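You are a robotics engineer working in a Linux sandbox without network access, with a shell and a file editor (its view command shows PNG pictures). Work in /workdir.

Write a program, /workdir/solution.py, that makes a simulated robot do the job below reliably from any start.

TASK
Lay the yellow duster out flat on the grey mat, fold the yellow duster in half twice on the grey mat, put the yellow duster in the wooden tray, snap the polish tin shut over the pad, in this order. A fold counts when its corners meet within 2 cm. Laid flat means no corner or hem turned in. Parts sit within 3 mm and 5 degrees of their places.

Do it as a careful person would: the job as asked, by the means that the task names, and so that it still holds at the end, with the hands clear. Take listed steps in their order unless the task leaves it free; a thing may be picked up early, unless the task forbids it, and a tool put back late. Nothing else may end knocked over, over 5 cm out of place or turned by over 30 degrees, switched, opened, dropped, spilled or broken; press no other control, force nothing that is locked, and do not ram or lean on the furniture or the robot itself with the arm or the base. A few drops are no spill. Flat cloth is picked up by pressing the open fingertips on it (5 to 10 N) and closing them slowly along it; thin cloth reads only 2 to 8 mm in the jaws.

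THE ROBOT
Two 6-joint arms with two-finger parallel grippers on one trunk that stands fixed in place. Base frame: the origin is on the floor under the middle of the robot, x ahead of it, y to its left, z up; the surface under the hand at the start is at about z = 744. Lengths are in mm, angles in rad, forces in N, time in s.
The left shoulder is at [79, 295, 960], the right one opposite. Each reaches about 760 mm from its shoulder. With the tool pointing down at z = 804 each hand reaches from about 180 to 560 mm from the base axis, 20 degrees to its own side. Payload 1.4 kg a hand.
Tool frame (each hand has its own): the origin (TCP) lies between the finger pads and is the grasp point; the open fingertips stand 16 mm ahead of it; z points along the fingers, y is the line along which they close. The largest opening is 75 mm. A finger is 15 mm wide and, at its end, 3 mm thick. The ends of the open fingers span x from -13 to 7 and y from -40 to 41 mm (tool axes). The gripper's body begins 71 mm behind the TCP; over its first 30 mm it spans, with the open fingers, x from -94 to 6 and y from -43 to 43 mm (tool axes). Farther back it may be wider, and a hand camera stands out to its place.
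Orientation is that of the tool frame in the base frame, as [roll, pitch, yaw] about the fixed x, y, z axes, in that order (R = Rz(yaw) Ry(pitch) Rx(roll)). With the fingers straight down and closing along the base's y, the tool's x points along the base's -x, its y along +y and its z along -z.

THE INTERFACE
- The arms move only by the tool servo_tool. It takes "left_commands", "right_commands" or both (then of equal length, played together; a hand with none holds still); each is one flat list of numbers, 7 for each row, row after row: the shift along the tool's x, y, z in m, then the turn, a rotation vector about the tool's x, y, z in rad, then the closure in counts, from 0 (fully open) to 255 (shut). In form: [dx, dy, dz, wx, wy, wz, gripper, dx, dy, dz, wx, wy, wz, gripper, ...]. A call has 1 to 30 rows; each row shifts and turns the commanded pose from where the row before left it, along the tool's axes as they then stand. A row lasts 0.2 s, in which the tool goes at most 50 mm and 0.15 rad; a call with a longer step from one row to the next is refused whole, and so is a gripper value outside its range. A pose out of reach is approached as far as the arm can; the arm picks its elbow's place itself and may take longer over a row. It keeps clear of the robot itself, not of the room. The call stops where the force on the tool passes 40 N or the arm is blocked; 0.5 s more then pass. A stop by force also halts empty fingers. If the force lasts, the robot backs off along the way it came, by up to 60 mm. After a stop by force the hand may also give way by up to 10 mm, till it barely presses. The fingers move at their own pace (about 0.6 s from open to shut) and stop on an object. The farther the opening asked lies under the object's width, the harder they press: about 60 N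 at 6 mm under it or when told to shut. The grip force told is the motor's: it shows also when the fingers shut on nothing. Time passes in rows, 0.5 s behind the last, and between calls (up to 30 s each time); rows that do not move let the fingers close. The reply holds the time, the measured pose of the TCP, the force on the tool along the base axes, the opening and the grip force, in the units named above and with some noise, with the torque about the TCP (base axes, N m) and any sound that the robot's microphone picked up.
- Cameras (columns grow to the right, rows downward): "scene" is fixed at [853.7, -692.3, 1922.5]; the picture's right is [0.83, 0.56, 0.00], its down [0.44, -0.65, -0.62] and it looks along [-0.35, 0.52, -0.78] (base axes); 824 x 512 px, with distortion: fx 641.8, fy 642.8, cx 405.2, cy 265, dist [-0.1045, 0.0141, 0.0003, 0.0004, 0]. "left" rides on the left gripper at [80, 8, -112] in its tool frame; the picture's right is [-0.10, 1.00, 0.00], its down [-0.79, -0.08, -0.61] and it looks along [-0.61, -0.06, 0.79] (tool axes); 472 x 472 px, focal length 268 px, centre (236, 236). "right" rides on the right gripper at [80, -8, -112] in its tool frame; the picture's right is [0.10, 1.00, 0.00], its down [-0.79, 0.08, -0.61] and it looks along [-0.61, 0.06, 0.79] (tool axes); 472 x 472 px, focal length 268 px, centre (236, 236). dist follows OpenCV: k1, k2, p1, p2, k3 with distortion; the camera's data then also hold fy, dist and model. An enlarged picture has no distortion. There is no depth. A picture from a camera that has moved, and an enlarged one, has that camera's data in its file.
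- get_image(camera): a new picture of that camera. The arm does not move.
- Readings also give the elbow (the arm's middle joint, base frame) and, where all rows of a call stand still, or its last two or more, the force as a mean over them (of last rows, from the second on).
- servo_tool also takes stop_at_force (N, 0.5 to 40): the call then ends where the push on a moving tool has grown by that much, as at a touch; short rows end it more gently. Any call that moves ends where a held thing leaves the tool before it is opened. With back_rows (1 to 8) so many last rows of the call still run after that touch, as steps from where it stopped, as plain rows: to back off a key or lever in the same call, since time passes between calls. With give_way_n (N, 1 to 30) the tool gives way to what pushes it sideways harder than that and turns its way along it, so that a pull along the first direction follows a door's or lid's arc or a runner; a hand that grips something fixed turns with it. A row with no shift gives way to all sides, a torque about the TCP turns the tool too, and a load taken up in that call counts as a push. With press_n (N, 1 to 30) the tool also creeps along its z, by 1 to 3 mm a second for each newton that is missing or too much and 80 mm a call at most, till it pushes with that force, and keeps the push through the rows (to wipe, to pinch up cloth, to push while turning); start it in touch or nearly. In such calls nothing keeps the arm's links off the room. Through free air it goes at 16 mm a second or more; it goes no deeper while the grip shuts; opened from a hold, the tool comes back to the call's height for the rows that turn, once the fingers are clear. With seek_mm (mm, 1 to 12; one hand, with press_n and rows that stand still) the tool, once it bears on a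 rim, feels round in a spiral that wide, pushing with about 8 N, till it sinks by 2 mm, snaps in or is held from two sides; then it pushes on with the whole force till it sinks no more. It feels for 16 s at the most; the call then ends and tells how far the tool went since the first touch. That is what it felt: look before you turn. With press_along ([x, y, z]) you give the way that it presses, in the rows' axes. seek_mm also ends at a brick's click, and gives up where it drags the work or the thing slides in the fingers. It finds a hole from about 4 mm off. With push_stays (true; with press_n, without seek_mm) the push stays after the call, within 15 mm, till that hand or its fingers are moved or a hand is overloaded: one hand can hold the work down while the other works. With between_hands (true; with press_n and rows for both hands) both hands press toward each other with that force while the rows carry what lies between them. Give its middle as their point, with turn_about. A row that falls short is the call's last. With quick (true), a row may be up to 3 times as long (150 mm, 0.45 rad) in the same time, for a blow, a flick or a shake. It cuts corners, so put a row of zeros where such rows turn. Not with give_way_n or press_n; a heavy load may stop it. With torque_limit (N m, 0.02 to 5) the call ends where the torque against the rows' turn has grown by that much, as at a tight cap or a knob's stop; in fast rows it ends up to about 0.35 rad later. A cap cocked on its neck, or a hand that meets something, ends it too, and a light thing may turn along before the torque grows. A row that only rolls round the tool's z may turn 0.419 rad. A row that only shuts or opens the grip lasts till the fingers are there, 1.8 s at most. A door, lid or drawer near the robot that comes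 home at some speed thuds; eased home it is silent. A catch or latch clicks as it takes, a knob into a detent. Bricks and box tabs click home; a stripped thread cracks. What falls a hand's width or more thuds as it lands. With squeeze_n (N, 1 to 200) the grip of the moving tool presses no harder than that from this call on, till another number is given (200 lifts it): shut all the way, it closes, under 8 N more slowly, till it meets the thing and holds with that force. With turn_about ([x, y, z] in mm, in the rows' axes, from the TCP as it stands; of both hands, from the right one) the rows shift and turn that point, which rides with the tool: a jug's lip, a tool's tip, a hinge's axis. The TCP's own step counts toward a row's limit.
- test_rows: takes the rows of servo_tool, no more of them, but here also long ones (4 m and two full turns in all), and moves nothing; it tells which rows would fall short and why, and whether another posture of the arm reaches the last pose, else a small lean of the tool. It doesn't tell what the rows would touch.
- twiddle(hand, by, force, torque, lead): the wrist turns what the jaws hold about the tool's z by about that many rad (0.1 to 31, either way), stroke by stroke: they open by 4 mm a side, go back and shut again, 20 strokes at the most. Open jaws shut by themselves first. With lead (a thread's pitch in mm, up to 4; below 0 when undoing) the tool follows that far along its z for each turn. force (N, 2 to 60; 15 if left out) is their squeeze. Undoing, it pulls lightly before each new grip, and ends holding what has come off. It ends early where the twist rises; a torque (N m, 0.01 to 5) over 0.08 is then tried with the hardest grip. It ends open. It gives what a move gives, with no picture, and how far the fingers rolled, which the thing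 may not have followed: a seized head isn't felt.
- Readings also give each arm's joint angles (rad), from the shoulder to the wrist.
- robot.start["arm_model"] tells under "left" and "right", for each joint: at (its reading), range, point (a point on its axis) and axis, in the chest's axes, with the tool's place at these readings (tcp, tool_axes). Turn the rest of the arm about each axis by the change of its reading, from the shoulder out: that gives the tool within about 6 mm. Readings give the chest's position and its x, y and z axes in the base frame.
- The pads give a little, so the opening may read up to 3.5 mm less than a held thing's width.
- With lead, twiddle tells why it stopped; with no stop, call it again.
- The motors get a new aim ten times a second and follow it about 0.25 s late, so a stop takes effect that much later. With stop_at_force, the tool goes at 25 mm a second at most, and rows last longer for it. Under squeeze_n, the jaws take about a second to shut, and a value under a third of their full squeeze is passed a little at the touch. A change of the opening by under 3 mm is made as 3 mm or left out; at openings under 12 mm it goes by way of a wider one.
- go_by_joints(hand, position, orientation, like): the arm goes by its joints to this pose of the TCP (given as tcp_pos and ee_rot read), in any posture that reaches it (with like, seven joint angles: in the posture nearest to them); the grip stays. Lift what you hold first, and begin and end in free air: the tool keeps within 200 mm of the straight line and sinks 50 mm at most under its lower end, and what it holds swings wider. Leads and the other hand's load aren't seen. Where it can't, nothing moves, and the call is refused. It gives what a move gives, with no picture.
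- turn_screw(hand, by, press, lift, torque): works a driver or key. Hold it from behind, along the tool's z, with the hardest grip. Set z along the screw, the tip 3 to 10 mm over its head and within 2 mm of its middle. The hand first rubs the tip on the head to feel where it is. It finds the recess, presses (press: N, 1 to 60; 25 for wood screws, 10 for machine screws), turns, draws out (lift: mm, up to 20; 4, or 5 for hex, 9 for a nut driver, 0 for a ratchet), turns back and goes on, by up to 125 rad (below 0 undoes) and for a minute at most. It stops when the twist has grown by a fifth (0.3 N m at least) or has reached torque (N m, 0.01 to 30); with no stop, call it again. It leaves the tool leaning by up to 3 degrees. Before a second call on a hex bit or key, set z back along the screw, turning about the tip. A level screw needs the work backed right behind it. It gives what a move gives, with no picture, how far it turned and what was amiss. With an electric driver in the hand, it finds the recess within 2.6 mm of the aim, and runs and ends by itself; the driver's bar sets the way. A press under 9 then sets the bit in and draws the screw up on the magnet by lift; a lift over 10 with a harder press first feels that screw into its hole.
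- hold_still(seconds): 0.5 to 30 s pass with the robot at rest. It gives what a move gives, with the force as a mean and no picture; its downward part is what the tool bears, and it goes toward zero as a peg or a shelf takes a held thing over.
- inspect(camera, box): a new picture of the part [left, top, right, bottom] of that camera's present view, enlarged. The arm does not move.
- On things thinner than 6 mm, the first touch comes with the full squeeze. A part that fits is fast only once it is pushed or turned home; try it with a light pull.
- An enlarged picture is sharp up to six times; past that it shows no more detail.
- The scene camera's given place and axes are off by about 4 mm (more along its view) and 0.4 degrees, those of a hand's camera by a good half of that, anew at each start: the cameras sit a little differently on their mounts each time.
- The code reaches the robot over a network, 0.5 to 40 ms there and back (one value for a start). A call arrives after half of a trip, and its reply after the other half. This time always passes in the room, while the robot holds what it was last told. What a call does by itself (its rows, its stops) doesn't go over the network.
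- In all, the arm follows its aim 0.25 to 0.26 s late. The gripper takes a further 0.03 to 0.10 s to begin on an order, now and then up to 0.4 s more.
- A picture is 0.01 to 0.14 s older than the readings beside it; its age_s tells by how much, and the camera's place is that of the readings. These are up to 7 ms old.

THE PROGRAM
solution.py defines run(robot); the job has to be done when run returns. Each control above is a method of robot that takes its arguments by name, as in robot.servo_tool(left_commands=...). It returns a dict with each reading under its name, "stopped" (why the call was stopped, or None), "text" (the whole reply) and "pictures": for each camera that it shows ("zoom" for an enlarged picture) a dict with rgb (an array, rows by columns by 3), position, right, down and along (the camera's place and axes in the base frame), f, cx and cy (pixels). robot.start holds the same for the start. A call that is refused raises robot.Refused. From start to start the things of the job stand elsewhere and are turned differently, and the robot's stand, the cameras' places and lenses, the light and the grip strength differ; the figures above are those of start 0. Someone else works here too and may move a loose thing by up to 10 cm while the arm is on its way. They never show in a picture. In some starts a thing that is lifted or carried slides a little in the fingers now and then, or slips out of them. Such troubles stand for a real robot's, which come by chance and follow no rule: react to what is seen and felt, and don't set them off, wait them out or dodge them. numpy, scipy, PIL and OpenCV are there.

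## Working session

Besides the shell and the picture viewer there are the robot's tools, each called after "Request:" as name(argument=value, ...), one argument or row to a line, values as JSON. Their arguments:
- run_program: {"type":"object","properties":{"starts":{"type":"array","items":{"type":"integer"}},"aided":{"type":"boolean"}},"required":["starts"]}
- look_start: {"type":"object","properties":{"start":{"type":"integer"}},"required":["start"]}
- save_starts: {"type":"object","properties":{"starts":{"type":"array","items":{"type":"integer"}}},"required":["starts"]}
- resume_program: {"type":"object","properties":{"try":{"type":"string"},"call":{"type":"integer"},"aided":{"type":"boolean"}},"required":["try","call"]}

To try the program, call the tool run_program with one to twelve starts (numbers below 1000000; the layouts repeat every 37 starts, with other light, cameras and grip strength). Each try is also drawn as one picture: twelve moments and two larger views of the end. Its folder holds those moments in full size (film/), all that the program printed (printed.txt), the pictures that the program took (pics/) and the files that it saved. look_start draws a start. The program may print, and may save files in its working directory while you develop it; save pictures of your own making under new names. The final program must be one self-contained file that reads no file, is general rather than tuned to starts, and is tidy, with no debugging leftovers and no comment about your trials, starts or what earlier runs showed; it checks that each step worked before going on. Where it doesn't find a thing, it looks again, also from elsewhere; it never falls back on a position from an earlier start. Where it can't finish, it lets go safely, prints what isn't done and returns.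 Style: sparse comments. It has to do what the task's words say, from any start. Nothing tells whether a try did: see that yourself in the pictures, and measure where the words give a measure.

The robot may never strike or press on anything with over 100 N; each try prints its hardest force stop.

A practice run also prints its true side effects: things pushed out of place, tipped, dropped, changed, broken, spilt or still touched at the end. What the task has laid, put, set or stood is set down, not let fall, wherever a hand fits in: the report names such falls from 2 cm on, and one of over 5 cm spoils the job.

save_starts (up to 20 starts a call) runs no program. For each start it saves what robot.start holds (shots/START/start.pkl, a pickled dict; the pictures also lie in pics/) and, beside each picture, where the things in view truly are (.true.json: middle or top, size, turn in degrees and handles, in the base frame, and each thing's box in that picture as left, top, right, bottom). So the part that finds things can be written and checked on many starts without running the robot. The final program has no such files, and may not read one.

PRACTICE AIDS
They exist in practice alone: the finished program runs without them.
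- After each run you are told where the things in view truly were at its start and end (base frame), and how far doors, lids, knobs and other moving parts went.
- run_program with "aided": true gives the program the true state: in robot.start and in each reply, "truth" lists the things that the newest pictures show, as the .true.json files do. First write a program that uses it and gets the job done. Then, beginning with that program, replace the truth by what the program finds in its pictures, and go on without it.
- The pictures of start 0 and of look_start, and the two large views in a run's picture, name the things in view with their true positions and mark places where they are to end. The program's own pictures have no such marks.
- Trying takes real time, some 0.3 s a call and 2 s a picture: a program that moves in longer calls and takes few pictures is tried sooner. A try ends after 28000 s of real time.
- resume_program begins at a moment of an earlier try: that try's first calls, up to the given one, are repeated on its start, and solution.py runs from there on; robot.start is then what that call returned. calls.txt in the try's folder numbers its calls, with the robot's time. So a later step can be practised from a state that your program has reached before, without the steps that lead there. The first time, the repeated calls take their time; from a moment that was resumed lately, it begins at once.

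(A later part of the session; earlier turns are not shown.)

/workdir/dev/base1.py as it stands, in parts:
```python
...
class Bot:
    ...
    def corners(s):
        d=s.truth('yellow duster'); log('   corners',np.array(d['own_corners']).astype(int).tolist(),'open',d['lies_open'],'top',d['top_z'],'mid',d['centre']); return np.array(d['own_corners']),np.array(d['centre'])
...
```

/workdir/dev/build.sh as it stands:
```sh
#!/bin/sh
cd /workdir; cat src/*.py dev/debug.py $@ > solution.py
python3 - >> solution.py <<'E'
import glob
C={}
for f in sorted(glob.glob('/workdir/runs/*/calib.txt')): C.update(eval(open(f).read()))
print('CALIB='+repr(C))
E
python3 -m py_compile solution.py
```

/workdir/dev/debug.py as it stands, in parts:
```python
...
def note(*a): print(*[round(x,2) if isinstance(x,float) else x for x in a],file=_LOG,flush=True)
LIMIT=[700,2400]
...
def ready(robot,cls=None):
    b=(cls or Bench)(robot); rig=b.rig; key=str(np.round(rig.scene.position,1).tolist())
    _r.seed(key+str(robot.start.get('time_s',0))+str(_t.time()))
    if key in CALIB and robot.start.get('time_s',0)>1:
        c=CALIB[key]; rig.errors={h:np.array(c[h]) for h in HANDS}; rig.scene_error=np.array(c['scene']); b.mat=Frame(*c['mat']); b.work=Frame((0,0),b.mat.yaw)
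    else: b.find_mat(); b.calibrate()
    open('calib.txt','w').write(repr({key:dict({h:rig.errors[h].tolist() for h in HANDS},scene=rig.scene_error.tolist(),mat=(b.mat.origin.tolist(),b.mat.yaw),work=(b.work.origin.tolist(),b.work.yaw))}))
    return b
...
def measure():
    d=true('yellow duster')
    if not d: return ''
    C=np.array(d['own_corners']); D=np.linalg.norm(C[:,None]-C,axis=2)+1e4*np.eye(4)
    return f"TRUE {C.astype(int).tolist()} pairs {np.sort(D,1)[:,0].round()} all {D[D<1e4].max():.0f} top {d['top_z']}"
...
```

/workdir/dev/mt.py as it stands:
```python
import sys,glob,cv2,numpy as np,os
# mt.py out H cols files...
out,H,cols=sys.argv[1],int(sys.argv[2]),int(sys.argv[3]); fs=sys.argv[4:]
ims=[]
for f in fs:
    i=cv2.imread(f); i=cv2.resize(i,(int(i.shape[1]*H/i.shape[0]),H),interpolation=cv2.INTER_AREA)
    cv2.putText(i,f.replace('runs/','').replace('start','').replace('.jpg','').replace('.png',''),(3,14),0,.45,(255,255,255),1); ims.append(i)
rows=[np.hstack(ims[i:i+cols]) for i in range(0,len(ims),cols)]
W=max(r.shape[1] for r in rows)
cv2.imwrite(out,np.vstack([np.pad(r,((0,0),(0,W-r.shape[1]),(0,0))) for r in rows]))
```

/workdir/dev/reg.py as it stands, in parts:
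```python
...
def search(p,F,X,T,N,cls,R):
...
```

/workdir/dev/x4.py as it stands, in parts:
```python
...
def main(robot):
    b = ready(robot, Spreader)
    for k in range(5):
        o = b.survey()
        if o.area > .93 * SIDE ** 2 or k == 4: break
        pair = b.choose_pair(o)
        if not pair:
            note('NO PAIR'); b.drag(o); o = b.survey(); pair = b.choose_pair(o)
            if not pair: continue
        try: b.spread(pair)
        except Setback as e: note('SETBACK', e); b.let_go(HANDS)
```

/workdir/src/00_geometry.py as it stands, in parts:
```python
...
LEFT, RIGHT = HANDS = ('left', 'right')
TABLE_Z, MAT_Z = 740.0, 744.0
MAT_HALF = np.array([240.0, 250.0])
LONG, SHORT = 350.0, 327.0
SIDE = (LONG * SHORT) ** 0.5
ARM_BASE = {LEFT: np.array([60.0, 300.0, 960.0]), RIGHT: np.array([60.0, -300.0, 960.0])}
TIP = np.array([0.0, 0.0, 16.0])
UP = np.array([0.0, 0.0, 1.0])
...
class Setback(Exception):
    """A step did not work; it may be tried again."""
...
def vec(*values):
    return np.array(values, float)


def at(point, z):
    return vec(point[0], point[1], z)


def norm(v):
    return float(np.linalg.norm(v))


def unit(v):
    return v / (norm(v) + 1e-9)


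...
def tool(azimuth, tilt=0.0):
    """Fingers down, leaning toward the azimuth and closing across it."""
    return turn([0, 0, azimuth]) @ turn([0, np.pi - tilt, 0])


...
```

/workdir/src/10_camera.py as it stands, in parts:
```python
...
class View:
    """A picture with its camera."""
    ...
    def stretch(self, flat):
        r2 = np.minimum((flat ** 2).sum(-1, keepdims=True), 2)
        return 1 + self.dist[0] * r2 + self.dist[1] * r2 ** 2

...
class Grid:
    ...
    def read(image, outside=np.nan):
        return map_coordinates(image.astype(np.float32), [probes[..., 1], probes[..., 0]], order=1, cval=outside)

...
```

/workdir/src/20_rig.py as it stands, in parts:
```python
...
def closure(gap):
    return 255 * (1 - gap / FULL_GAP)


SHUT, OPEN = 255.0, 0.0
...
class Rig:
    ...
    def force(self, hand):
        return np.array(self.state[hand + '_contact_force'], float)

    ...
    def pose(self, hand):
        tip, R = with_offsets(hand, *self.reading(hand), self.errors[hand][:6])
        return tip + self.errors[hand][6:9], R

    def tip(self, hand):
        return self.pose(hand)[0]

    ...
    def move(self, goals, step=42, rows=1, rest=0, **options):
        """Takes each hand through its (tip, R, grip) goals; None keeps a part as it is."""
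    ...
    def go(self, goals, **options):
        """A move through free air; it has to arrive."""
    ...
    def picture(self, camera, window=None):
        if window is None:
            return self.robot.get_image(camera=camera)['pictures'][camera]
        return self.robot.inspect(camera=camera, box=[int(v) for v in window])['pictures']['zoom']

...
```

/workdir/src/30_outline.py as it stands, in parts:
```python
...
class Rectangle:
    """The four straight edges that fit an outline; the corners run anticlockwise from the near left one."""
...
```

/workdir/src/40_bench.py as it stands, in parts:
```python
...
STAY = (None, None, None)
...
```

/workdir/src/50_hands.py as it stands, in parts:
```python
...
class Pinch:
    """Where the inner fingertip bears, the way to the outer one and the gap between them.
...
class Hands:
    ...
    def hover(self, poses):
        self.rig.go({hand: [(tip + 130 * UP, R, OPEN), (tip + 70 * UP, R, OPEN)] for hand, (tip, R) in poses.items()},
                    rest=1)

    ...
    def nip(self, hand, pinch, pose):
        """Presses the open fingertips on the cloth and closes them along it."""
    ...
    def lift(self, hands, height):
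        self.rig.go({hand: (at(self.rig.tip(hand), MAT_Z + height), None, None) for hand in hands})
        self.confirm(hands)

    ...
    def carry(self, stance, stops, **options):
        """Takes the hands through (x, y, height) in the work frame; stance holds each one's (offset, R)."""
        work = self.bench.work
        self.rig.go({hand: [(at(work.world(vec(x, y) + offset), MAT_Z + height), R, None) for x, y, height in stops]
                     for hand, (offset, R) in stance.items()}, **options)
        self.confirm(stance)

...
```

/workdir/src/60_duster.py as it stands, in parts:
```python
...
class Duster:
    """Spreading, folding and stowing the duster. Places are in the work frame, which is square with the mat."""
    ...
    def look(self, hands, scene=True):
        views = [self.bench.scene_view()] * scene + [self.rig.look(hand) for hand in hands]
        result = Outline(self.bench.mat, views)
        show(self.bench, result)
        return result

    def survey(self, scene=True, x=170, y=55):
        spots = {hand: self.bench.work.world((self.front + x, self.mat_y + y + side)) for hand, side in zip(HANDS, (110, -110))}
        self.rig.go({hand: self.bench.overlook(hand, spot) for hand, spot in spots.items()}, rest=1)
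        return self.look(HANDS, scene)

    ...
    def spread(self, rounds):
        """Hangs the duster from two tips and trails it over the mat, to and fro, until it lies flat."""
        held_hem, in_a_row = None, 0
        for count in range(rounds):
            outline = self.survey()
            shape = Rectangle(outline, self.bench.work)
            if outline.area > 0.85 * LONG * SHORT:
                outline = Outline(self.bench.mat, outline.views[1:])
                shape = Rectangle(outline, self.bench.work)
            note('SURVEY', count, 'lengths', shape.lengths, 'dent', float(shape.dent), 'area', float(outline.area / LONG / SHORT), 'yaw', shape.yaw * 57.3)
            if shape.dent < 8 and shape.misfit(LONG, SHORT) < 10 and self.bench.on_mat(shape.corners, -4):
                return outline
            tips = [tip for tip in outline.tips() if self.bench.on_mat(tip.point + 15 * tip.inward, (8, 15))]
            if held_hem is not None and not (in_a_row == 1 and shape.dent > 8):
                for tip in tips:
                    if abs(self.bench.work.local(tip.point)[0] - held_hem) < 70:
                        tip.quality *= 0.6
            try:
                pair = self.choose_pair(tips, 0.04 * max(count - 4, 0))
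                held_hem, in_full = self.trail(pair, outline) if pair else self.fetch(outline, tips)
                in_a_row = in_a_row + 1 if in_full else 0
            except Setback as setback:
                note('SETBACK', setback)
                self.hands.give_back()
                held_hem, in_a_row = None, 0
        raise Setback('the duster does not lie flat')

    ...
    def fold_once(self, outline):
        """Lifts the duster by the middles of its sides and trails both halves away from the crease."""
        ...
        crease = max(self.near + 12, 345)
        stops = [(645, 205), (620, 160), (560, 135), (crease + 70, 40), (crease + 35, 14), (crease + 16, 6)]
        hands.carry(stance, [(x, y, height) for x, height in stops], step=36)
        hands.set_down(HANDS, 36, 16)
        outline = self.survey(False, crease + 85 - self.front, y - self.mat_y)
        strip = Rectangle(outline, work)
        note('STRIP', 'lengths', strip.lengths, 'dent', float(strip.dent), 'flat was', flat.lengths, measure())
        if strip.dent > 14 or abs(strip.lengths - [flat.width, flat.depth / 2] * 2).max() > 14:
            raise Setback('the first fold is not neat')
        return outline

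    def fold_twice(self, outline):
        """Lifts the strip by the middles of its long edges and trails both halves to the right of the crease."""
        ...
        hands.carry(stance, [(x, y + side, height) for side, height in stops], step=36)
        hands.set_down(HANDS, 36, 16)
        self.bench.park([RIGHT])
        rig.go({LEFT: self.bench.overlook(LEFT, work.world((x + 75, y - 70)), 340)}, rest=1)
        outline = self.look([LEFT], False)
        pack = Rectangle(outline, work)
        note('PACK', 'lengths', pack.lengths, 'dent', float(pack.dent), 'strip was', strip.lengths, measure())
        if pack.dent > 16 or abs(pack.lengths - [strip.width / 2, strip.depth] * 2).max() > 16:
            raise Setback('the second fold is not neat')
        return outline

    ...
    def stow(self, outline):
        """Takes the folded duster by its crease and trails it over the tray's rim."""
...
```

```bash
cd /workdir; python3 - <<'E'
import re
p='src/00_geometry.py'; s=open(p).read()
s=s.replace("LONG, SHORT = 350.0, 327.0\nSIDE = (LONG * SHORT) ** 0.5\n","SIDE = 348.0\n"); open(p,'w').write(s)
p='src/60_duster.py'; s=open(p).read()
s=s.replace("LONG * SHORT","SIDE ** 2").replace("LONG / SHORT","SIDE ** 2").replace("LONG, SHORT","SIDE, SIDE")
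s=s.replace("            raise Setback('the first fold is not neat')","            fault('the first fold is not neat')").replace("            raise Setback('the second fold is not neat')","            fault('the second fold is not neat')")
open(p,'w').write(s)
E
cat > dev/x10.py <<'E'
def fault(s): note('FAULT',s)
def iron(d,outline):
    rig,hands,work=d.rig,d.hands,d.bench.work
    def aims(o):
        sq=Rectangle(o,work); r={}
        for h,i,s in ((LEFT,0,1),(RIGHT,1,-1)):
            diag=unit(sq.corners[i]-sq.centre); p=o.rim[np.argmax(o.rim@diag)]
            r[h]=at(p-s*work.y*9+work.x*11,MAT_Z)
        return r
    a=aims(outline); poses={h:(a[h],tool(0,0.0)) for h in HANDS}
    hands.hover(poses); a={h:aims(d.look([h],False))[h] for h in HANDS}
    note('IRON',a)
    for z in (30,5): rig.move({h:(a[h]+z*UP,None,SHUT) for h in HANDS},step=30)
    rig.move({h:STAY for h in HANDS},rows=5,press_n=6)
    span=norm(a[LEFT]-a[RIGHT]); out=(SIDE-18-span)/2+4
    note('span',span,out,rig.tip(LEFT),rig.tip(RIGHT))
    rig.move({h:(rig.tip(h)+at(work.y,0)*s*out+at(work.x,0)*10,None,None) for h,s in zip(HANDS,(1,-1))},rows=6,press_n=6)
    note('ironed',rig.tip(LEFT),rig.tip(RIGHT))
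    rig.move({h:(rig.tip(h)+60*UP,None,None) for h in HANDS})
def main(robot):
    LIMIT[:]=[900,2400]
    b=ready(robot); d=Duster(b)
    o=d.look(HANDS,False)
    iron(d,o)
    o=d.survey(False); note('SURVEY',measure())
    d.stow(d.fold_twice(d.fold_once(o)))
E
dev/build.sh dev/x10.py; grep -n "" runs/018_start0/calls.txt | sed -n 96,106p | cut -c1-120
```

```text
96:96 109.0 s servo_tool
97:97 110.8 s servo_tool
98:98 111.9 s servo_tool
99:99 113.9 s servo_tool
100:100 113.9 s inspect
101:101 114.0 s get_image
102:102 114.0 s get_image
103:103 117.1 s servo_tool
104:104 117.2 s inspect
105:105 117.2 s get_image
106:106 117.3 s get_image
```

Request:
resume_program(
  try="018_start0",
  call=102,
  aided=true,
)

```text
start 0: the program ran to its end; ended at 185 s after 58 calls; force stops 0; side effects: wax cloth is still touched; picture: runs/019_start0/film.png
truly, at the start (base frame, mm): yellow duster middle [376.0, 24.0, 762.0], its own corners [[350.0, 71.0, 746.0], [274.0, -15.0, 731.0], [392.0, 24.0, 775.0], [497.0, 88.0, 741.0]], 29% lying open; grey mat top [545.0, -175.0, 744.0], turned -90.0 degrees; wooden tray top [560.0, 220.0, 746.0], turned -90.0 degrees; polish tin middle [387.0, 241.0, 763.0], turned -81.0 degrees; round pad middle [351.0, 147.0, 748.0], turned 101.0 degrees; polish tin lid middle [346.0, 335.0, 746.0], turned -28.0 degrees; wooden tray middle [560.0, 220.0, 755.0], turned -90.0 degrees
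truly, at the end (base frame, mm): yellow duster middle [430.0, -144.0, 747.0], its own corners [[513.0, 32.0, 746.0], [528.0, 12.0, 750.0], [494.0, -335.0, 750.0], [504.0, -309.0, 745.0]], 51% lying open; grey mat top [545.0, -175.0, 744.0], turned -90.0 degrees; wooden tray top [560.0, 220.0, 746.0], turned -90.0 degrees; polish tin middle [387.0, 241.0, 763.0], turned -81.0 degrees; round pad middle [351.0, 147.0, 748.0], turned 101.0 degrees; polish tin lid middle [346.0, 335.0, 746.0], turned -28.0 degrees; left chest side middle [545.0, -555.0, 813.0], turned -90.0 degrees; wooden tray middle [560.0, 220.0, 755.0], turned -90.0 degrees; chest cover board middle [395.0, -615.0, 757.0], turned -90.0 degrees; chest partition middle [545.0, -615.0, 796.0], turned -90.0 degrees
Traceback (most recent call last):
  File "solution.py", line 1458, in run
    try: main(Spy(robot))
         ~~~~^^^^^^^^^^^^
  File "solution.py", line 1514, in main
    d.stow(d.fold_twice(d.fold_once(o)))
           ~~~~~~~~~~~~^^^^^^^^^^^^^^^^
  File "solution.py", line 1108, in fold_twice
    hands.confirm([LEFT])
    ~~~~~~~~~~~~~^^^^^^^^
  File "solution.py", line 853, in confirm
    raise Setback('the duster slipped out of the fingers')
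<run_path>.Setback: the duster slipped out of the fingers
```

```bash
cd /workdir; cat runs/019_start0/log.txt | cut -c1-230 | head -90; python3 dev/mt.py view/a.jpg 450 4 runs/019_start0/v*.jpg
```

```text
VIEW 1 #4 t=0 A=1.00 corners [[665, 53, 749], [318, 47, 745], [302, -264, 745], [650, -292, 745]] open 0.99 top 758.0
  #5 servo_tool t=116.9 w=187 8  l[337, 48, 831] F[-1, 0, 0] g75.0 r[309, -273, 831] F[0, 0, 1] g74.8
VIEW 2 #7 t=117 A=0.50 corners [[665, 53, 749], [318, 47, 745], [302, -264, 745], [650, -292, 745]] open 0.99 top 758.0
VIEW 3 #9 t=117 A=0.51 corners [[665, 53, 749], [318, 47, 745], [302, -264, 745], [650, -292, 745]] open 0.99 top 758.0
IRON {'left': array([331.2,  40. , 744. ]), 'right': array([ 324.2, -254.6,  744. ])}
  #10 servo_tool t=118.6 w=191 2  l[324, 30, 792] F[0, 0, 1] g0.0 r[315, -252, 791] F[0, 0, 1] g0.0
  #11 servo_tool t=119.4 w=191 1  l[323, 32, 764] F[0, 0, 1] g0.0 r[316, -252, 767] F[0, -1, 1] g0.0
  #12 servo_tool t=120.9 w=195 5 {'press_n': 6} l[323, 32, 764] F[0, 0, 8] g0.0 r[315, -252, 760] F[1, 0, 8] g0.0
span 294.67 21.67 [329.8  41.2 747.1] [ 324.1 -254.4  742.9]
  #13 servo_tool t=122.7 w=199 6 {'press_n': 6} l[327, 38, 764] F[-1, -6, 6] g0.0 r[321, -261, 761] F[-2, 5, 4] g0.0
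ironed [332.8  45.8 747.3] [ 328.9 -262.7  743.3]
  #14 servo_tool t=123.6 w=201 2  l[330, 50, 817] F[1, -1, 0] g0.0 r[324, -268, 816] F[0, 0, -1] g0.0
  #15 servo_tool t=125.8 w=202 8  l[314, 35, 1093] F[-1, 1, -1] g75.0 r[335, -240, 1081] F[0, 0, -1] g74.6
VIEW 4 #18 t=126 A=0.99 corners [[665, 53, 749], [321, 42, 745], [302, -262, 745], [649, -291, 745]] open 0.98 top 758.0
SURVEY TRUE [[665, 53, 749], [321, 42, 745], [302, -262, 745], [649, -291, 745]] pairs [344. 305. 305. 344.] all 481 top 758.0
  #19 servo_tool t=129.9 w=207 15  l[493, 32, 832] F[-2, 2, 0] g75.0 r[470, -276, 833] F[0, 1, 1] g74.6
VIEW 5 #22 t=130 A=0.96 corners [[665, 53, 749], [321, 42, 745], [302, -262, 745], [649, -291, 745]] open 0.98 top 758.0
  #23 servo_tool t=131.6 w=210 2  l[488, 34, 790] F[2, -2, 0] g35.8
  #24 servo_tool t=132.4 w=211 1  l[492, 31, 770] F[-2, 1, 0] g35.8
  #25 servo_tool t=133.9 w=213 5 {'press_n': 8} l[492, 30, 763] F[1, -1, 9] g35.8
  #26 servo_tool t=135.1 w=215 2 {'press_n': 8} l[493, 30, 763] F[-2, 2, 5] g35.8
  #27 servo_tool t=142.2 w=232 7 {'press_n': 8} l[494, 30, 763] F[1, -2, 10] g2.8
NIP left => 2.8 at [498.   38.6] err [ 1.3 -1.3  1.7] att [ -5.7   0.2 -92.4]
  #28 servo_tool t=143.2 w=235 2  r[472, -273, 793] F[0, 0, 1] g36.2
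  #29 servo_tool t=143.9 w=237 1  r[471, -272, 766] F[0, 0, 1] g36.2
  #30 servo_tool t=145.5 w=240 5 {'press_n': 8} r[470, -272, 759] F[-2, 0, 10] g36.2
  #31 servo_tool t=146.6 w=243 2 {'press_n': 8} r[471, -273, 759] F[-2, 0, 10] g36.1
  #32 servo_tool t=147.6 w=245 2 {'press_n': 8} r[470, -273, 759] F[0, 1, 11] g36.2
  #33 servo_tool t=150.9 w=254 7 {'press_n': 8} r[472, -274, 759] F[0, 0, 8] g2.1
NIP right => 2.1 at [ 479.6 -274.4] err [-1.1 -0.3 -3. ] att [ 5.7 -0.3 87.2]
  #34 servo_tool t=151.9 w=258 2  l[493, 32, 823] F[-1, 0, -1] g2.6 r[471, -273, 826] F[1, 1, 0] g2.1
  #35 servo_tool t=153.2 w=262 4  l[488, 35, 966] F[-1, 0, -1] g2.6 r[471, -273, 966] F[-2, 0, 0] g2.1
  #36 servo_tool t=154.0 w=264 1  r[472, -280, 966] F[2, 1, 0] g2.1
  #37 servo_tool t=154.7 w=266 1  r[471, -288, 966] F[2, 1, 0] g2.1
  #38 servo_tool t=155.5 w=268 1  r[470, -292, 966] F[-1, 2, 0] g2.1
  #39 servo_tool t=156.3 w=270 1  r[470, -294, 967] F[1, 3, 0] g2.1
stretch 327.36 3.59
SNAP 6 half corners [[495, 53, 803], [492, 25, 780], [477, -315, 807], [481, -290, 795]] open 0.09 top 965.0 [500.5  31.4 948.7] [ 479.5 -295.3  949. ]
  #41 servo_tool t=160.6 w=283 18  l[358, -3, 768] F[3, -4, 3] g2.8 r[354, -317, 768] F[1, 4, 0] g2.1
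  #42 servo_tool t=161.9 w=287 4 {'press_n': 4} l[358, -2, 767] F[1, -4, 3] g2.8 r[352, -317, 764] F[-1, 3, 3] g2.1
  #43 servo_tool t=163.7 w=292 6 {'press_n': 4} l[340, 8, 763] F[2, -3, 6] g35.8 r[337, -324, 759] F[1, 1, 5] g35.8
opened [349.8  19.  747.8] [ 345.3 -327.4  742. ]
  #44 servo_tool t=164.8 w=295 3  l[335, 12, 848] F[0, 0, -1] g35.8 r[331, -320, 846] F[0, 0, -2] g35.8
  #45 servo_tool t=168.0 w=298 13  l[252, 15, 1093] F[0, 0, 0] g75.0 r[377, -262, 1022] F[-1, 0, -1] g74.7
VIEW 7 #48 t=168 A=0.50 corners [[515, 32, 746], [528, 12, 750], [496, -334, 751], [506, -309, 745]] open 0.51 top 759.0
STRIP lengths [350.3 173.8 358.5 165.8] dent 14.83 flat was [342.3 349.1 344.7 345.5] TRUE [[515, 32, 746], [528, 12, 750], [496, -334, 751], [506, -309, 745]] pairs [24. 24. 28. 28.] all 367 top 759.0
FAULT the first fold is not neat
VARIANT inset 16
  #49 servo_tool t=170.0 w=302 4  r[315, -328, 1055] F[0, 0, 1] g74.7
  #50 servo_tool t=172.5 w=306 10  l[345, -152, 834] F[0, 1, 0] g75.0
VIEW 8 #52 t=172 A=0.51 corners [[515, 32, 746], [528, 12, 750], [496, -334, 751], [506, -309, 745]] open 0.51 top 759.0
  #53 servo_tool t=174.1 w=308 2  l[344, -153, 789] F[2, -3, -1] g36.0
  #54 servo_tool t=174.9 w=310 1  l[346, -154, 772] F[-1, 2, 4] g36.0
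  #55 servo_tool t=176.4 w=314 5 {'press_n': 8} l[346, -155, 771] F[-2, 4, 6] g35.9
  #56 servo_tool t=177.4 w=317 2 {'press_n': 8} l[347, -154, 771] F[-2, 0, 11] g35.9
  #57 servo_tool t=179.0 w=321 7 {'press_n': 8} l[349, -155, 772] F[0, -1, 4] g20.2 stopped in row 3 (left hand): the held thing left the tool; the commanded pose is now the measured one
  #58 servo_tool t=184.5 w=330 1  l[349, -156, 772] F[-1, 2, 1] g0.0
NIP left => 0.0 at [ 367.1 -144.6] err [2.3 0.5 8.8] att [ -2.5 -29.7  -4.8]
Traceback (most recent call last):
  File "solution.py", line 1458, in run
    try: main(Spy(robot))
         ~~~~^^^^^^^^^^^^
  File "solution.py", line 1514, in main
    d.stow(d.fold_twice(d.fold_once(o)))
           ~~~~~~~~~~~~^^^^^^^^^^^^^^^^
  File "solution.py", line 1108, in fold_twice
    hands.confirm([LEFT])
    ~~~~~~~~~~~~~^^^^^^^^
  File "solution.py", line 853, in confirm
    raise Setback('the duster slipped out of the fingers')
<run_path>.Setback: the duster slipped out of the fingers
```

View /workdir/view/a.jpg

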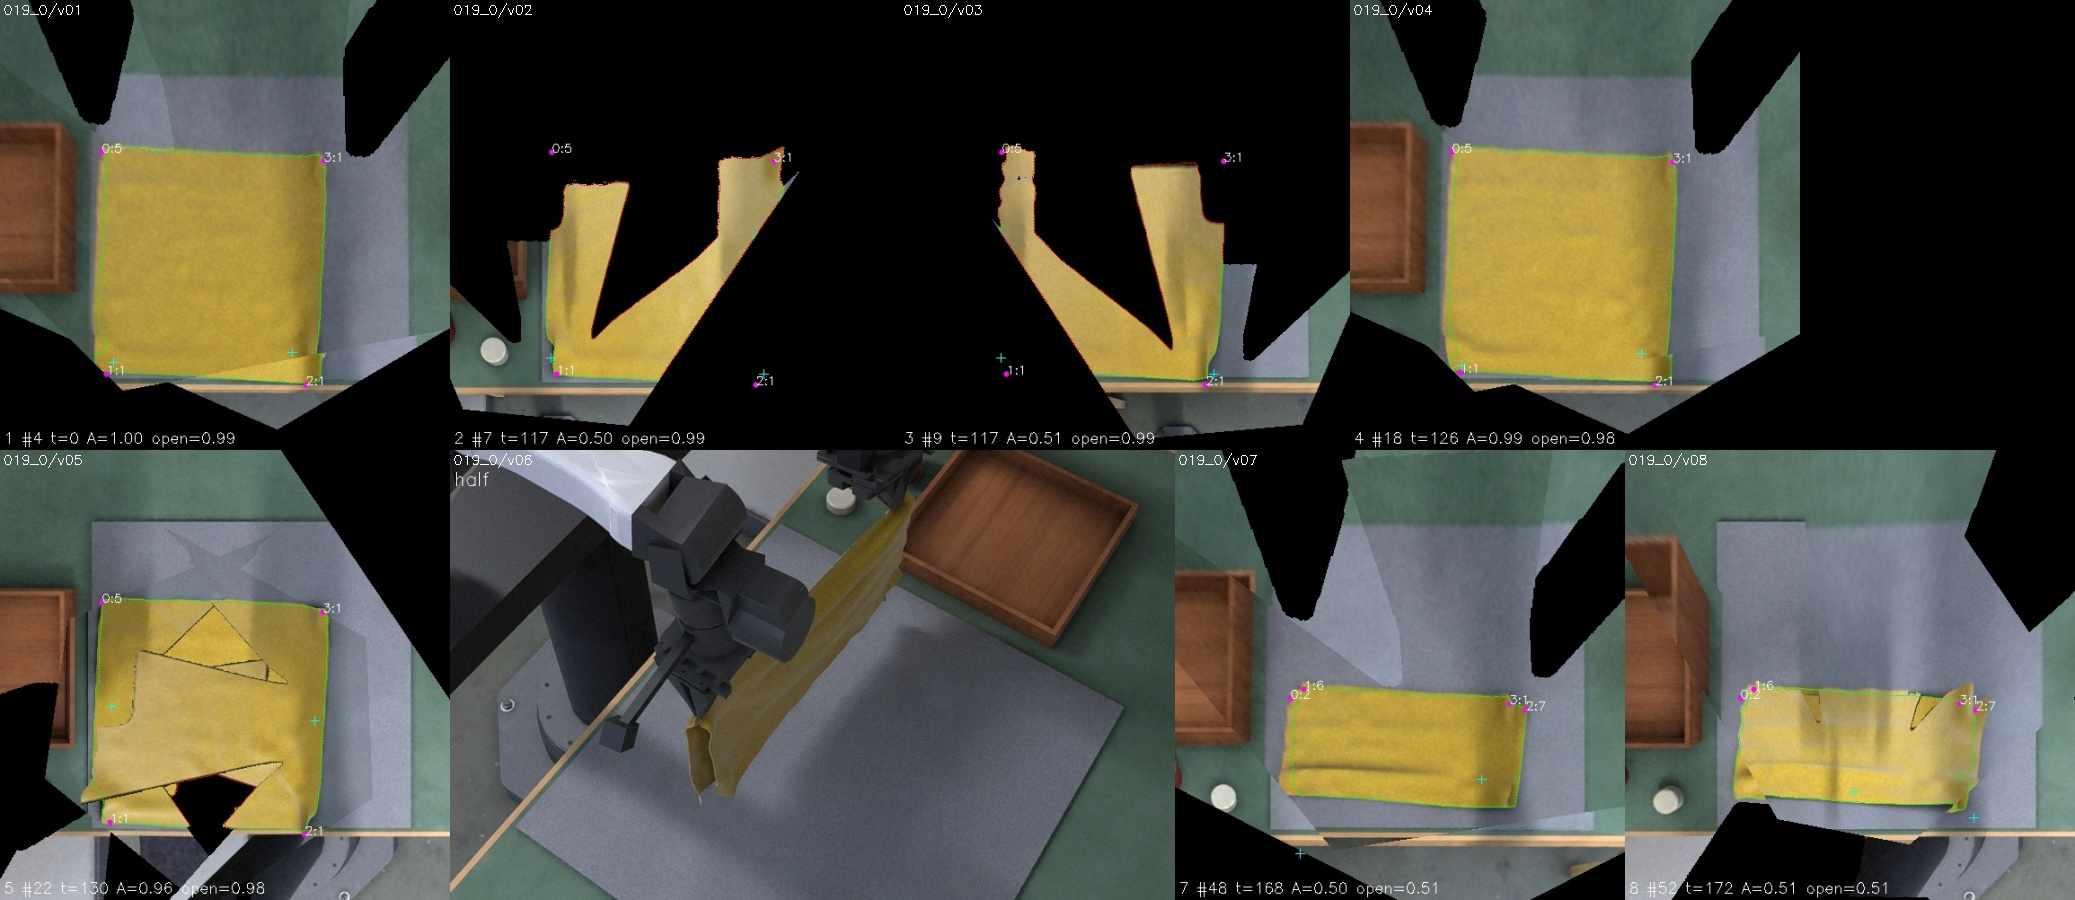

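```bash
cd /workdir; cat > dev/x11.py <<'E'
def fault(s): note('FAULT',s)
def peek(rig,hand,tag,point=None,half=75):
    v=View(rig.state['pictures'][hand]) if 0 else None
    tip,R=rig.pose(hand); p=tip if point is None else point
    eye=vec(80,8 if hand==LEFT else -8,-112)-TIP; s=1 if hand==LEFT else -1
    ax=np.array([[-.1*s,1,0],[-.79,-.08*s,-.61],[-.61,-.06*s,.79]]); l=ax@((p-tip)@R-eye); c=236+268*l[:2]/l[2]
    c=np.clip(c,half,472-half)
    im=rig.picture(hand,[c[0]-half,c[1]-half*.7,c[0]+half,c[1]+half*.7])['rgb'][...,::-1].copy(); _S['img']+=1
    cv2.imwrite(f"p{hand[0]}{_S['img']:02d}.jpg",cv2.putText(im,tag,(4,70),0,1.2,(255,255,255),2))
    note('PEEK',_S['img'],hand,tag,tip,rig.gap(hand),rig.force(hand),measure())
def main(robot):
    LIMIT[:]=[900,2400]
    b=ready(robot); d=Duster(b); rig,hands,work=d.rig,d.hands,b.work
    C={LEFT:vec(320,49,744),RIGHT:vec(313,-263,744)}; S={LEFT:1,RIGHT:-1}; R=tool(0,0.05)
    rig.go({h:(C[h]+[40,0,25],R,OPEN) for h in HANDS},rest=1)
    for h in HANDS: peek(rig,h,'before',C[h])
    # pinch the hem further in, lift so that the corner hangs free, and put it back
    for cycle,(inset,gap) in enumerate(((45,30),(7,36),(4,24))):
        if cycle:
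            rig.go({h:(C[h]+[10,0,50],R,OPEN) for h in HANDS},rest=1)
            for h in HANDS:
                o=d.look([h],False); diag=unit(vec(-1,S[h])); C[h]=at(o.rim[np.argmax(o.rim@diag)],744)
            note('corners',C)
        for h in HANDS:
            pinch=Pinch(C[h][:2]+[11,-S[h]*(inset+gap)],vec(0,S[h]),gap)
            hands.nip(h,pinch,(at(pinch.centre,744),R)); peek(rig,h,f'nip {inset} {gap}')
        rig.go({h:(at(rig.tip(h),744+80),None,None) for h in HANDS},rest=1)
        for h in HANDS: peek(rig,h,'lifted')
        rig.go({h:(at(rig.tip(h),744+5),None,None) for h in HANDS},step=20)
        rig.move({h:STAY for h in HANDS},rows=4,press_n=6)
        for h in HANDS: peek(rig,h,'landed')
        rig.move({h:(rig.tip(h)+[0,S[h]*(gap/2+8),0],None,closure(gap+6)) for h in HANDS},rows=8,press_n=6)
        for h in HANDS: peek(rig,h,'opened')
        rig.move({h:(rig.tip(h)+[0,0,20],None,None) for h in HANDS})
        rig.move({h:(rig.tip(h)+[25,0,5],None,OPEN) for h in HANDS},rest=1)
        for h in HANDS: peek(rig,h,'left',C[h])
E
dev/build.sh dev/x11.py
```

```text
(no output)
```

Request:
resume_program(
  try="018_start0",
  call=102,
  aided=true,
)

```text
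start 0: the program ran to its end; ended at 187 s after 93 calls; force stops 0; side effects: none; picture: runs/020_start0/film.png
truly, at the start (base frame, mm): yellow duster middle [376.0, 24.0, 762.0], its own corners [[350.0, 71.0, 746.0], [274.0, -15.0, 731.0], [392.0, 24.0, 775.0], [497.0, 88.0, 741.0]], 29% lying open; grey mat top [545.0, -175.0, 744.0], turned -90.0 degrees; wooden tray top [560.0, 220.0, 746.0], turned -90.0 degrees; polish tin middle [387.0, 241.0, 763.0], turned -81.0 degrees; round pad middle [351.0, 147.0, 748.0], turned 101.0 degrees; polish tin lid middle [346.0, 335.0, 746.0], turned -28.0 degrees; wooden tray middle [560.0, 220.0, 755.0], turned -90.0 degrees
truly, at the end (base frame, mm): yellow duster middle [453.0, -104.0, 747.0], its own corners [[638.0, 52.0, 748.0], [325.0, 9.0, 745.0], [270.0, -230.0, 714.0], [601.0, -292.0, 745.0]], 91% lying open; grey mat top [545.0, -175.0, 744.0], turned -90.0 degrees; wooden tray top [560.0, 220.0, 746.0], turned -90.0 degrees; polish tin middle [387.0, 241.0, 763.0], turned -81.0 degrees; round pad middle [351.0, 147.0, 748.0], turned 101.0 degrees; polish tin lid middle [346.0, 335.0, 746.0], turned -28.0 degrees; wooden tray middle [560.0, 220.0, 755.0], turned -90.0 degrees; chest cover board middle [395.0, -615.0, 757.0], turned -90.0 degrees; left chest side middle [545.0, -555.0, 813.0], turned -90.0 degrees
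```

```bash
cd /workdir; grep -E "PEEK|NIP|^corners" runs/020_start0/log.txt | cut -c1-200 | sed -e 's/pairs.*//' ; python3 dev/mt.py view/a.jpg 250 6 runs/020_start0/pl*.jpg runs/020_start0/pl01.jpg runs/020_start0/pl01.jpg runs/020_start0/pr*.jpg
```

```text
PEEK 1 left before [358.6  52.8 768. ] 75.0 [ 0.9 -1.3  1.1] TRUE [[665, 53, 749], [318, 47, 745], [302, -264, 745], [650, -292, 745]] 
PEEK 2 right before [ 351.8 -264.2  768.8] 74.8 [0.5 0.4 0.6] TRUE [[665, 53, 749], [318, 47, 745], [302, -264, 745], [650, -292, 745]] 
NIP left => 1.2 at [331. -11.] err [-3.  -0.   3.5] att [ 0.  -2.9  0. ]
PEEK 3 left nip 45 30 [327.4 -19.7 747.7] 1.2 [1.2 3.4 9.4] TRUE [[659, 54, 749], [313, 49, 745], [287, -255, 743], [638, -290, 745]] 
NIP right => 2.4 at [ 324. -203.] err [-0.6 -0.4 -0.5] att [ 0.  -2.9  0. ]
PEEK 4 right nip 45 30 [ 322.3 -196.5  743.5] 2.4 [ 0.1 -2.7  9.2] TRUE [[659, 54, 748], [313, 49, 745], [284, -232, 741], [632, -290, 745]] 
PEEK 5 left lifted [329.9 -21.7 817.5] 1.2 [ 0.2 -0.5 -1.3] TRUE [[645, 50, 749], [326, -21, 746], [280, -208, 792], [612, -292, 745]] 
PEEK 6 right lifted [ 324.5 -193.   819.3] 2.4 [ 0.4  0.4 -0.9] TRUE [[645, 50, 749], [323, -19, 746], [280, -208, 792], [612, -292, 745]] 
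PEEK 7 left landed [328.3 -23.3 748.3] 1.2 [0.6 1.5 7.4] TRUE [[645, 50, 749], [325, -11, 744], [275, -219, 735], [612, -292, 745]] 
PEEK 8 right landed [ 323.1 -192.8  746. ] 2.4 [-0.1  0.1  0.1] TRUE [[645, 50, 749], [325, -11, 744], [275, -219, 735], [612, -292, 745]] 
PEEK 9 left opened [328.8 -17.1 749.1] 35.2 [ 1.6 -3.7  8.8] TRUE [[645, 50, 749], [324, 9, 744], [281, -245, 740], [612, -292, 745]] 
PEEK 10 right opened [ 323.6 -204.4  744.2] 35.2 [ 1.2  4.2 10.6] TRUE [[645, 50, 749], [324, 9, 744], [281, -245, 740], [612, -292, 745]] 
PEEK 11 left left [353.1  -4.6 771.9] 74.5 [-2.1  0.2 -0.4] TRUE [[645, 50, 749], [320, 13, 745], [280, -248, 736], [612, -292, 745]] 
PEEK 12 right left [ 347.9 -212.   765.9] 74.5 [-0.5 -0.1 -0.4] TRUE [[645, 50, 749], [320, 13, 745], [280, -248, 736], [612, -292, 745]] 
corners {'left': array([312.1,  22.7, 744. ]), 'right': array([ 289. , -249.2,  744. ])}
NIP left => 2.8 at [323.1  -2.3] err [-2.7  0.4  4.1] att [ 0.  -2.9  0. ]
PEEK 15 left nip 7 36 [319.5  -9.6 747.8] 2.8 [-0.8  3.5  7.6] TRUE [[645, 50, 749], [323, 3, 745], [280, -248, 736], [612, -292, 745]] 
NIP right => 2.8 at [ 300.  -224.2] err [-0.5  0.3 -3. ] att [ 0.  -2.9  0. ]
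PEEK 16 right nip 7 36 [ 299.3 -207.5  740.4] 2.8 [-0.3 -1.5  9.9] TRUE [[645, 50, 749], [323, 3, 745], [267, -219, 739], [612, -292, 745]] 
PEEK 17 left lifted [321.  -12.1 823.2] 2.8 [ 0.6 -1.7 -0.1] TRUE [[636, 53, 749], [324, -30, 776], [265, -241, 751], [612, -292, 745]] 
PEEK 18 right lifted [ 299.4 -207.   823.1] 0.0 [ 0.5 -0.2 -0.8] TRUE [[636, 53, 749], [325, -31, 777], [265, -241, 751], [612, -292, 745]] 
PEEK 19 left landed [319.2  -7.8 748.2] 2.8 [-1.   0.4  8. ] TRUE [[636, 54, 749], [315, -7, 744], [267, -241, 734], [612, -292, 745]] 
PEEK 20 right landed [ 297.9 -207.5  744.8] 0.0 [-0.5 -0.5  1.1] TRUE [[636, 54, 749], [315, -7, 744], [267, -241, 733], [612, -292, 745]] 
PEEK 21 left opened [319.2   7.  748. ] 42.2 [-0.4 -2.7  7.5] TRUE [[636, 54, 749], [314, 23, 744], [266, -242, 741], [612, -292, 745]] 
PEEK 22 right opened [ 297.6 -226.9  740. ] 41.7 [0.7 3.4 8.6] TRUE [[636, 54, 749], [314, 23, 744], [266, -243, 741], [612, -292, 745]] 
PEEK 23 left left [344.7  16.7 770.6] 75.0 [-0.6  1.3  0.3] TRUE [[636, 54, 749], [314, 26, 745], [268, -244, 732], [612, -292, 745]] 
PEEK 24 right left [ 325.  -231.4  763.7] 75.0 [-1.6 -0.1  0.8] TRUE [[636, 54, 749], [314, 26, 745], [268, -244, 732], [612, -292, 745]] 
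corners {'left': array([313.2,  45.9, 744. ]), 'right': array([ 276.2, -246.4,  744. ])}
NIP left => 1.6 at [324.2  29.9] err [-1.9  0.2  3.7] att [ 0.  -2.9  0. ]
PEEK 27 left nip 4 24 [321.3  24.8 747.8] 1.6 [0.3 3.1 8.4] TRUE [[636, 54, 749], [314, 27, 744], [268, -243, 732], [612, -292, 745]] 
NIP right => 0.0 at [ 287.2 -230.4] err [ -5.   -0.5 -12.3] att [ 0.  -2.9  0. ]
PEEK 28 right nip 4 24 [ 277.2 -221.9  727.9] 0.0 [-2.1 -0.9  3.6] TRUE [[637, 52, 748], [314, 27, 744], [277, -230, 709], [601, -292, 745]] 
PEEK 29 left lifted [325.1  18.9 815.7] 1.6 [ 0.9  0.1 -0.6] TRUE [[638, 52, 748], [328, 3, 778], [271, -231, 714], [601, -292, 745]] 
PEEK 30 right lifted [ 282.  -217.6  820.1] 0.0 [ 0.2 -0.3 -1. ] TRUE [[638, 52, 748], [328, 3, 778], [271, -231, 714], [601, -292, 745]] 
PEEK 31 left landed [324.5  19.2 750.1] 1.6 [0.9 0.9 5.5] TRUE [[638, 52, 748], [328, 11, 745], [270, -230, 714], [601, -292, 745]] 
PEEK 32 right landed [ 282.4 -219.1  745.7] 0.0 [ 0.1 -0.1  0.4] TRUE [[638, 52, 748], [328, 11, 745], [270, -230, 714], [601, -292, 745]] 
PEEK 33 left opened [323.6  29.9 747.8] 30.1 [ 1.6 -2.9  5.9] TRUE [[638, 52, 748], [328, 12, 744], [272, -230, 713], [601, -292, 745]] 
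PEEK 34 right opened [ 282.7 -239.8  734.8] 30.0 [-1.1  1.   0.6] TRUE [[638, 52, 748], [328, 12, 744], [272, -230, 713], [601, -292, 745]] 
PEEK 35 left left [347.5  39.8 771.2] 74.9 [-1.3  1.2 -0.6] TRUE [[638, 52, 748], [325, 9, 745], [270, -230, 714], [601, -292, 745]] 
PEEK 36 right left [ 309.7 -240.6  757.8] 74.4 [-0.9 -1.1  0.7] TRUE [[638, 52, 748], [325, 9, 745], [270, -230, 714], [601, -292, 745]] 
```

View /workdir/view/a.jpg

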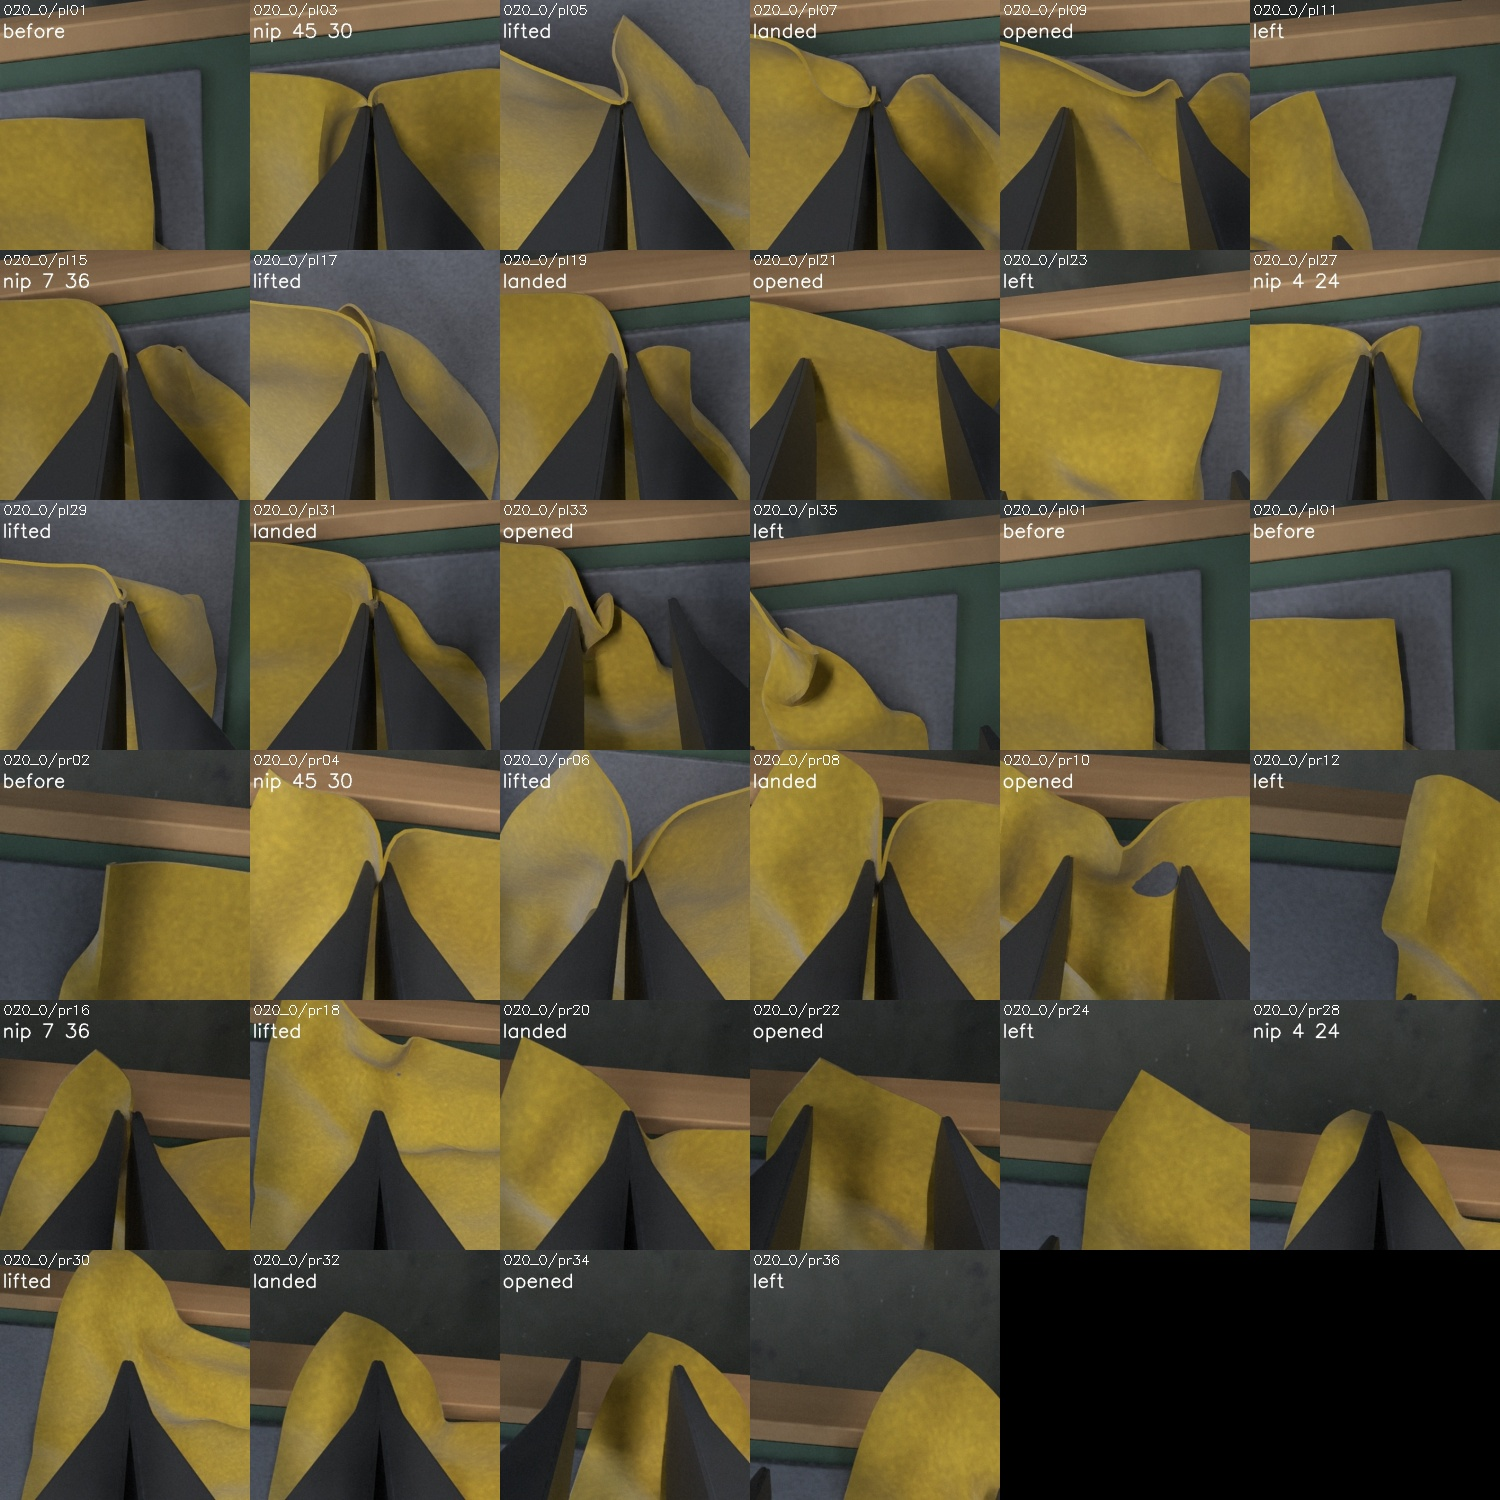

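```bash
cd /workdir; cat >> dev/debug.py <<'E'
def fault(s): note('FAULT',s)
def peek(rig,hand,tag,point=None,half=75):
    tip,R=rig.pose(hand); p=tip if point is None else point
    eye=vec(80,8 if hand==LEFT else -8,-112)-TIP; s=1 if hand==LEFT else -1
    ax=np.array([[-.1*s,1,0],[-.79,-.08*s,-.61],[-.61,-.06*s,.79]]); l=ax@((p-tip)@R-eye); c=236+268*l[:2]/l[2]
    c=np.clip(c,half,472-half)
    im=rig.picture(hand,[c[0]-half,c[1]-half,c[0]+half,c[1]+half])['rgb'][...,::-1].copy(); _S['img']+=1
    cv2.imwrite(f"p{hand[0]}{_S['img']:02d}.jpg",cv2.putText(im,tag,(4,70),0,1.2,(255,255,255),2))
    note('PEEK',_S['img'],hand,tag,tip,rig.gap(hand),rig.force(hand),measure())
E
cat > dev/x12.py <<'E'
def cycle(d,C,mode,inner,outer,side,rel,xend):
    b=d.bench; rig,hands=d.rig,d.hands; S={LEFT:1,RIGHT:-1}
    def make(h):
        along,back=vec(0,-S[h]),vec(1,0)
        if mode=='hem': return Pinch(C[h]+side*back+inner*along,-along,inner-outer),tool(0,0.05)
        if mode=='x': return Pinch(C[h]+side*along+inner*back,-back,inner-outer),tool(-S[h]*np.pi/2,0)
        dg=unit(along+back); return Pinch(C[h]+inner*dg,-dg,inner-outer),tool(S[h]*np.pi/4,0)
    hands.hover({h:(at(make(h)[0].centre,MAT_Z),make(h)[1]) for h in HANDS})
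    for h in HANDS:
        o=d.look([h],False); near=o.rim[np.linalg.norm(o.rim-C[h],axis=1)<50]; C[h]=near[np.argmax(near@vec(-1,S[h]))]
    note('CYCLE',mode,inner,outer,side,rel,C,measure())
    P={h:make(h) for h in HANDS}
    for h in HANDS:
        p,R=P[h]; hands.nip(h,p,(at(p.centre,MAT_Z)+at(R[:,0],0)*3,R)); peek(rig,h,f'{mode} {inner} {outer} {rel}')
    hands.lift(HANDS,60)
    span=norm(rig.tip(LEFT)-rig.tip(RIGHT)); y=-115
    st={h:(vec(0,S[h]*span/2),P[h][1]) for h in HANDS}
    hands.carry(st,[(450,y,170)])
    span=hands.stretch(400,10)
    for h in HANDS: peek(rig,h,'taut')
    st={h:(vec(0,S[h]*span/2),P[h][1]) for h in HANDS}
    hands.carry(st,[(xend+45,y,45),(xend+18,y,14),(xend,y,6)],step=36)
    out={h:at(P[h][0].out,0) for h in HANDS}; gap=inner-outer
    if rel!='air': rig.move({h:STAY for h in HANDS},rows=4,press_n=5)
    for h in HANDS: peek(rig,h,'landed')
    if rel=='drag': rig.move({h:(rig.tip(h)+(gap/2+10)*out[h],None,closure(gap+4)) for h in HANDS},rows=7,press_n=5)
    if rel=='iron':
        rig.move({h:(None,None,closure(14)) for h in HANDS},rows=2,press_n=3)
        rig.move({h:(rig.tip(h)+38*out[h],None,None) for h in HANDS},rows=7,press_n=3)
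    if rel=='air':
        rig.move({h:(rig.tip(h)+8*out[h],None,closure(20)) for h in HANDS},rows=3)
        rig.move({h:(rig.tip(h)+35*out[h]+[0,0,4],None,None) for h in HANDS},rows=4)
    for h in HANDS: peek(rig,h,'opened')
    rig.move({h:(rig.tip(h)+[0,0,30],None,None) for h in HANDS})
    for h in HANDS: C[h]=vec(xend-10,y+S[h]*174); peek(rig,h,'left',at(C[h],MAT_Z))
def main(robot):
    LIMIT[:]=[900,2400]
    b=ready(robot); d=Duster(b)
    C={LEFT:vec(382,58),RIGHT:vec(380,-284)}
    for i,v in enumerate(PLAN): cycle(d,C,*v,xend=385-10*i)
E
cat > dev/pk.sh <<'E'
#!/bin/sh
cd /workdir; grep -E "PEEK|NIP|CYCLE|stretch|Error|Setback" runs/$1/log.txt | cut -c1-260 | sed -e 's/pairs.*//' -e 's/array//g' | python3 -c "
import sys,re
for l in sys.stdin:
    m=re.search(r'TRUE (\[.*\]\])',l)
    if m:
        C=eval(m[1]); l=l[:m.start()]
        l+=str([C[1],C[2]] if not l.startswith('PEEK') else C[1] if ' left ' in l[:14] else C[2])
    print(l.rstrip())
"
python3 dev/mt.py view/a.jpg 200 ${2:-10} runs/$1/pl*.jpg runs/$1/pr*.jpg
E
chmod +x dev/pk.sh; echo "PLAN=[('x',28,-8,10,'drag'),('x',34,4,10,'drag')]" > dev/plan.py; dev/build.sh dev/x12.py dev/plan.py; grep -n "" runs/018_start0/calls.txt | sed -n 64,69p | cut -c1-120
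```

```text
64:64 75.7 s servo_tool
65:65 75.8 s inspect
66:66 75.8 s get_image
67:67 75.9 s get_image
68:68 78.7 s servo_tool
69:69 78.7 s inspect
```

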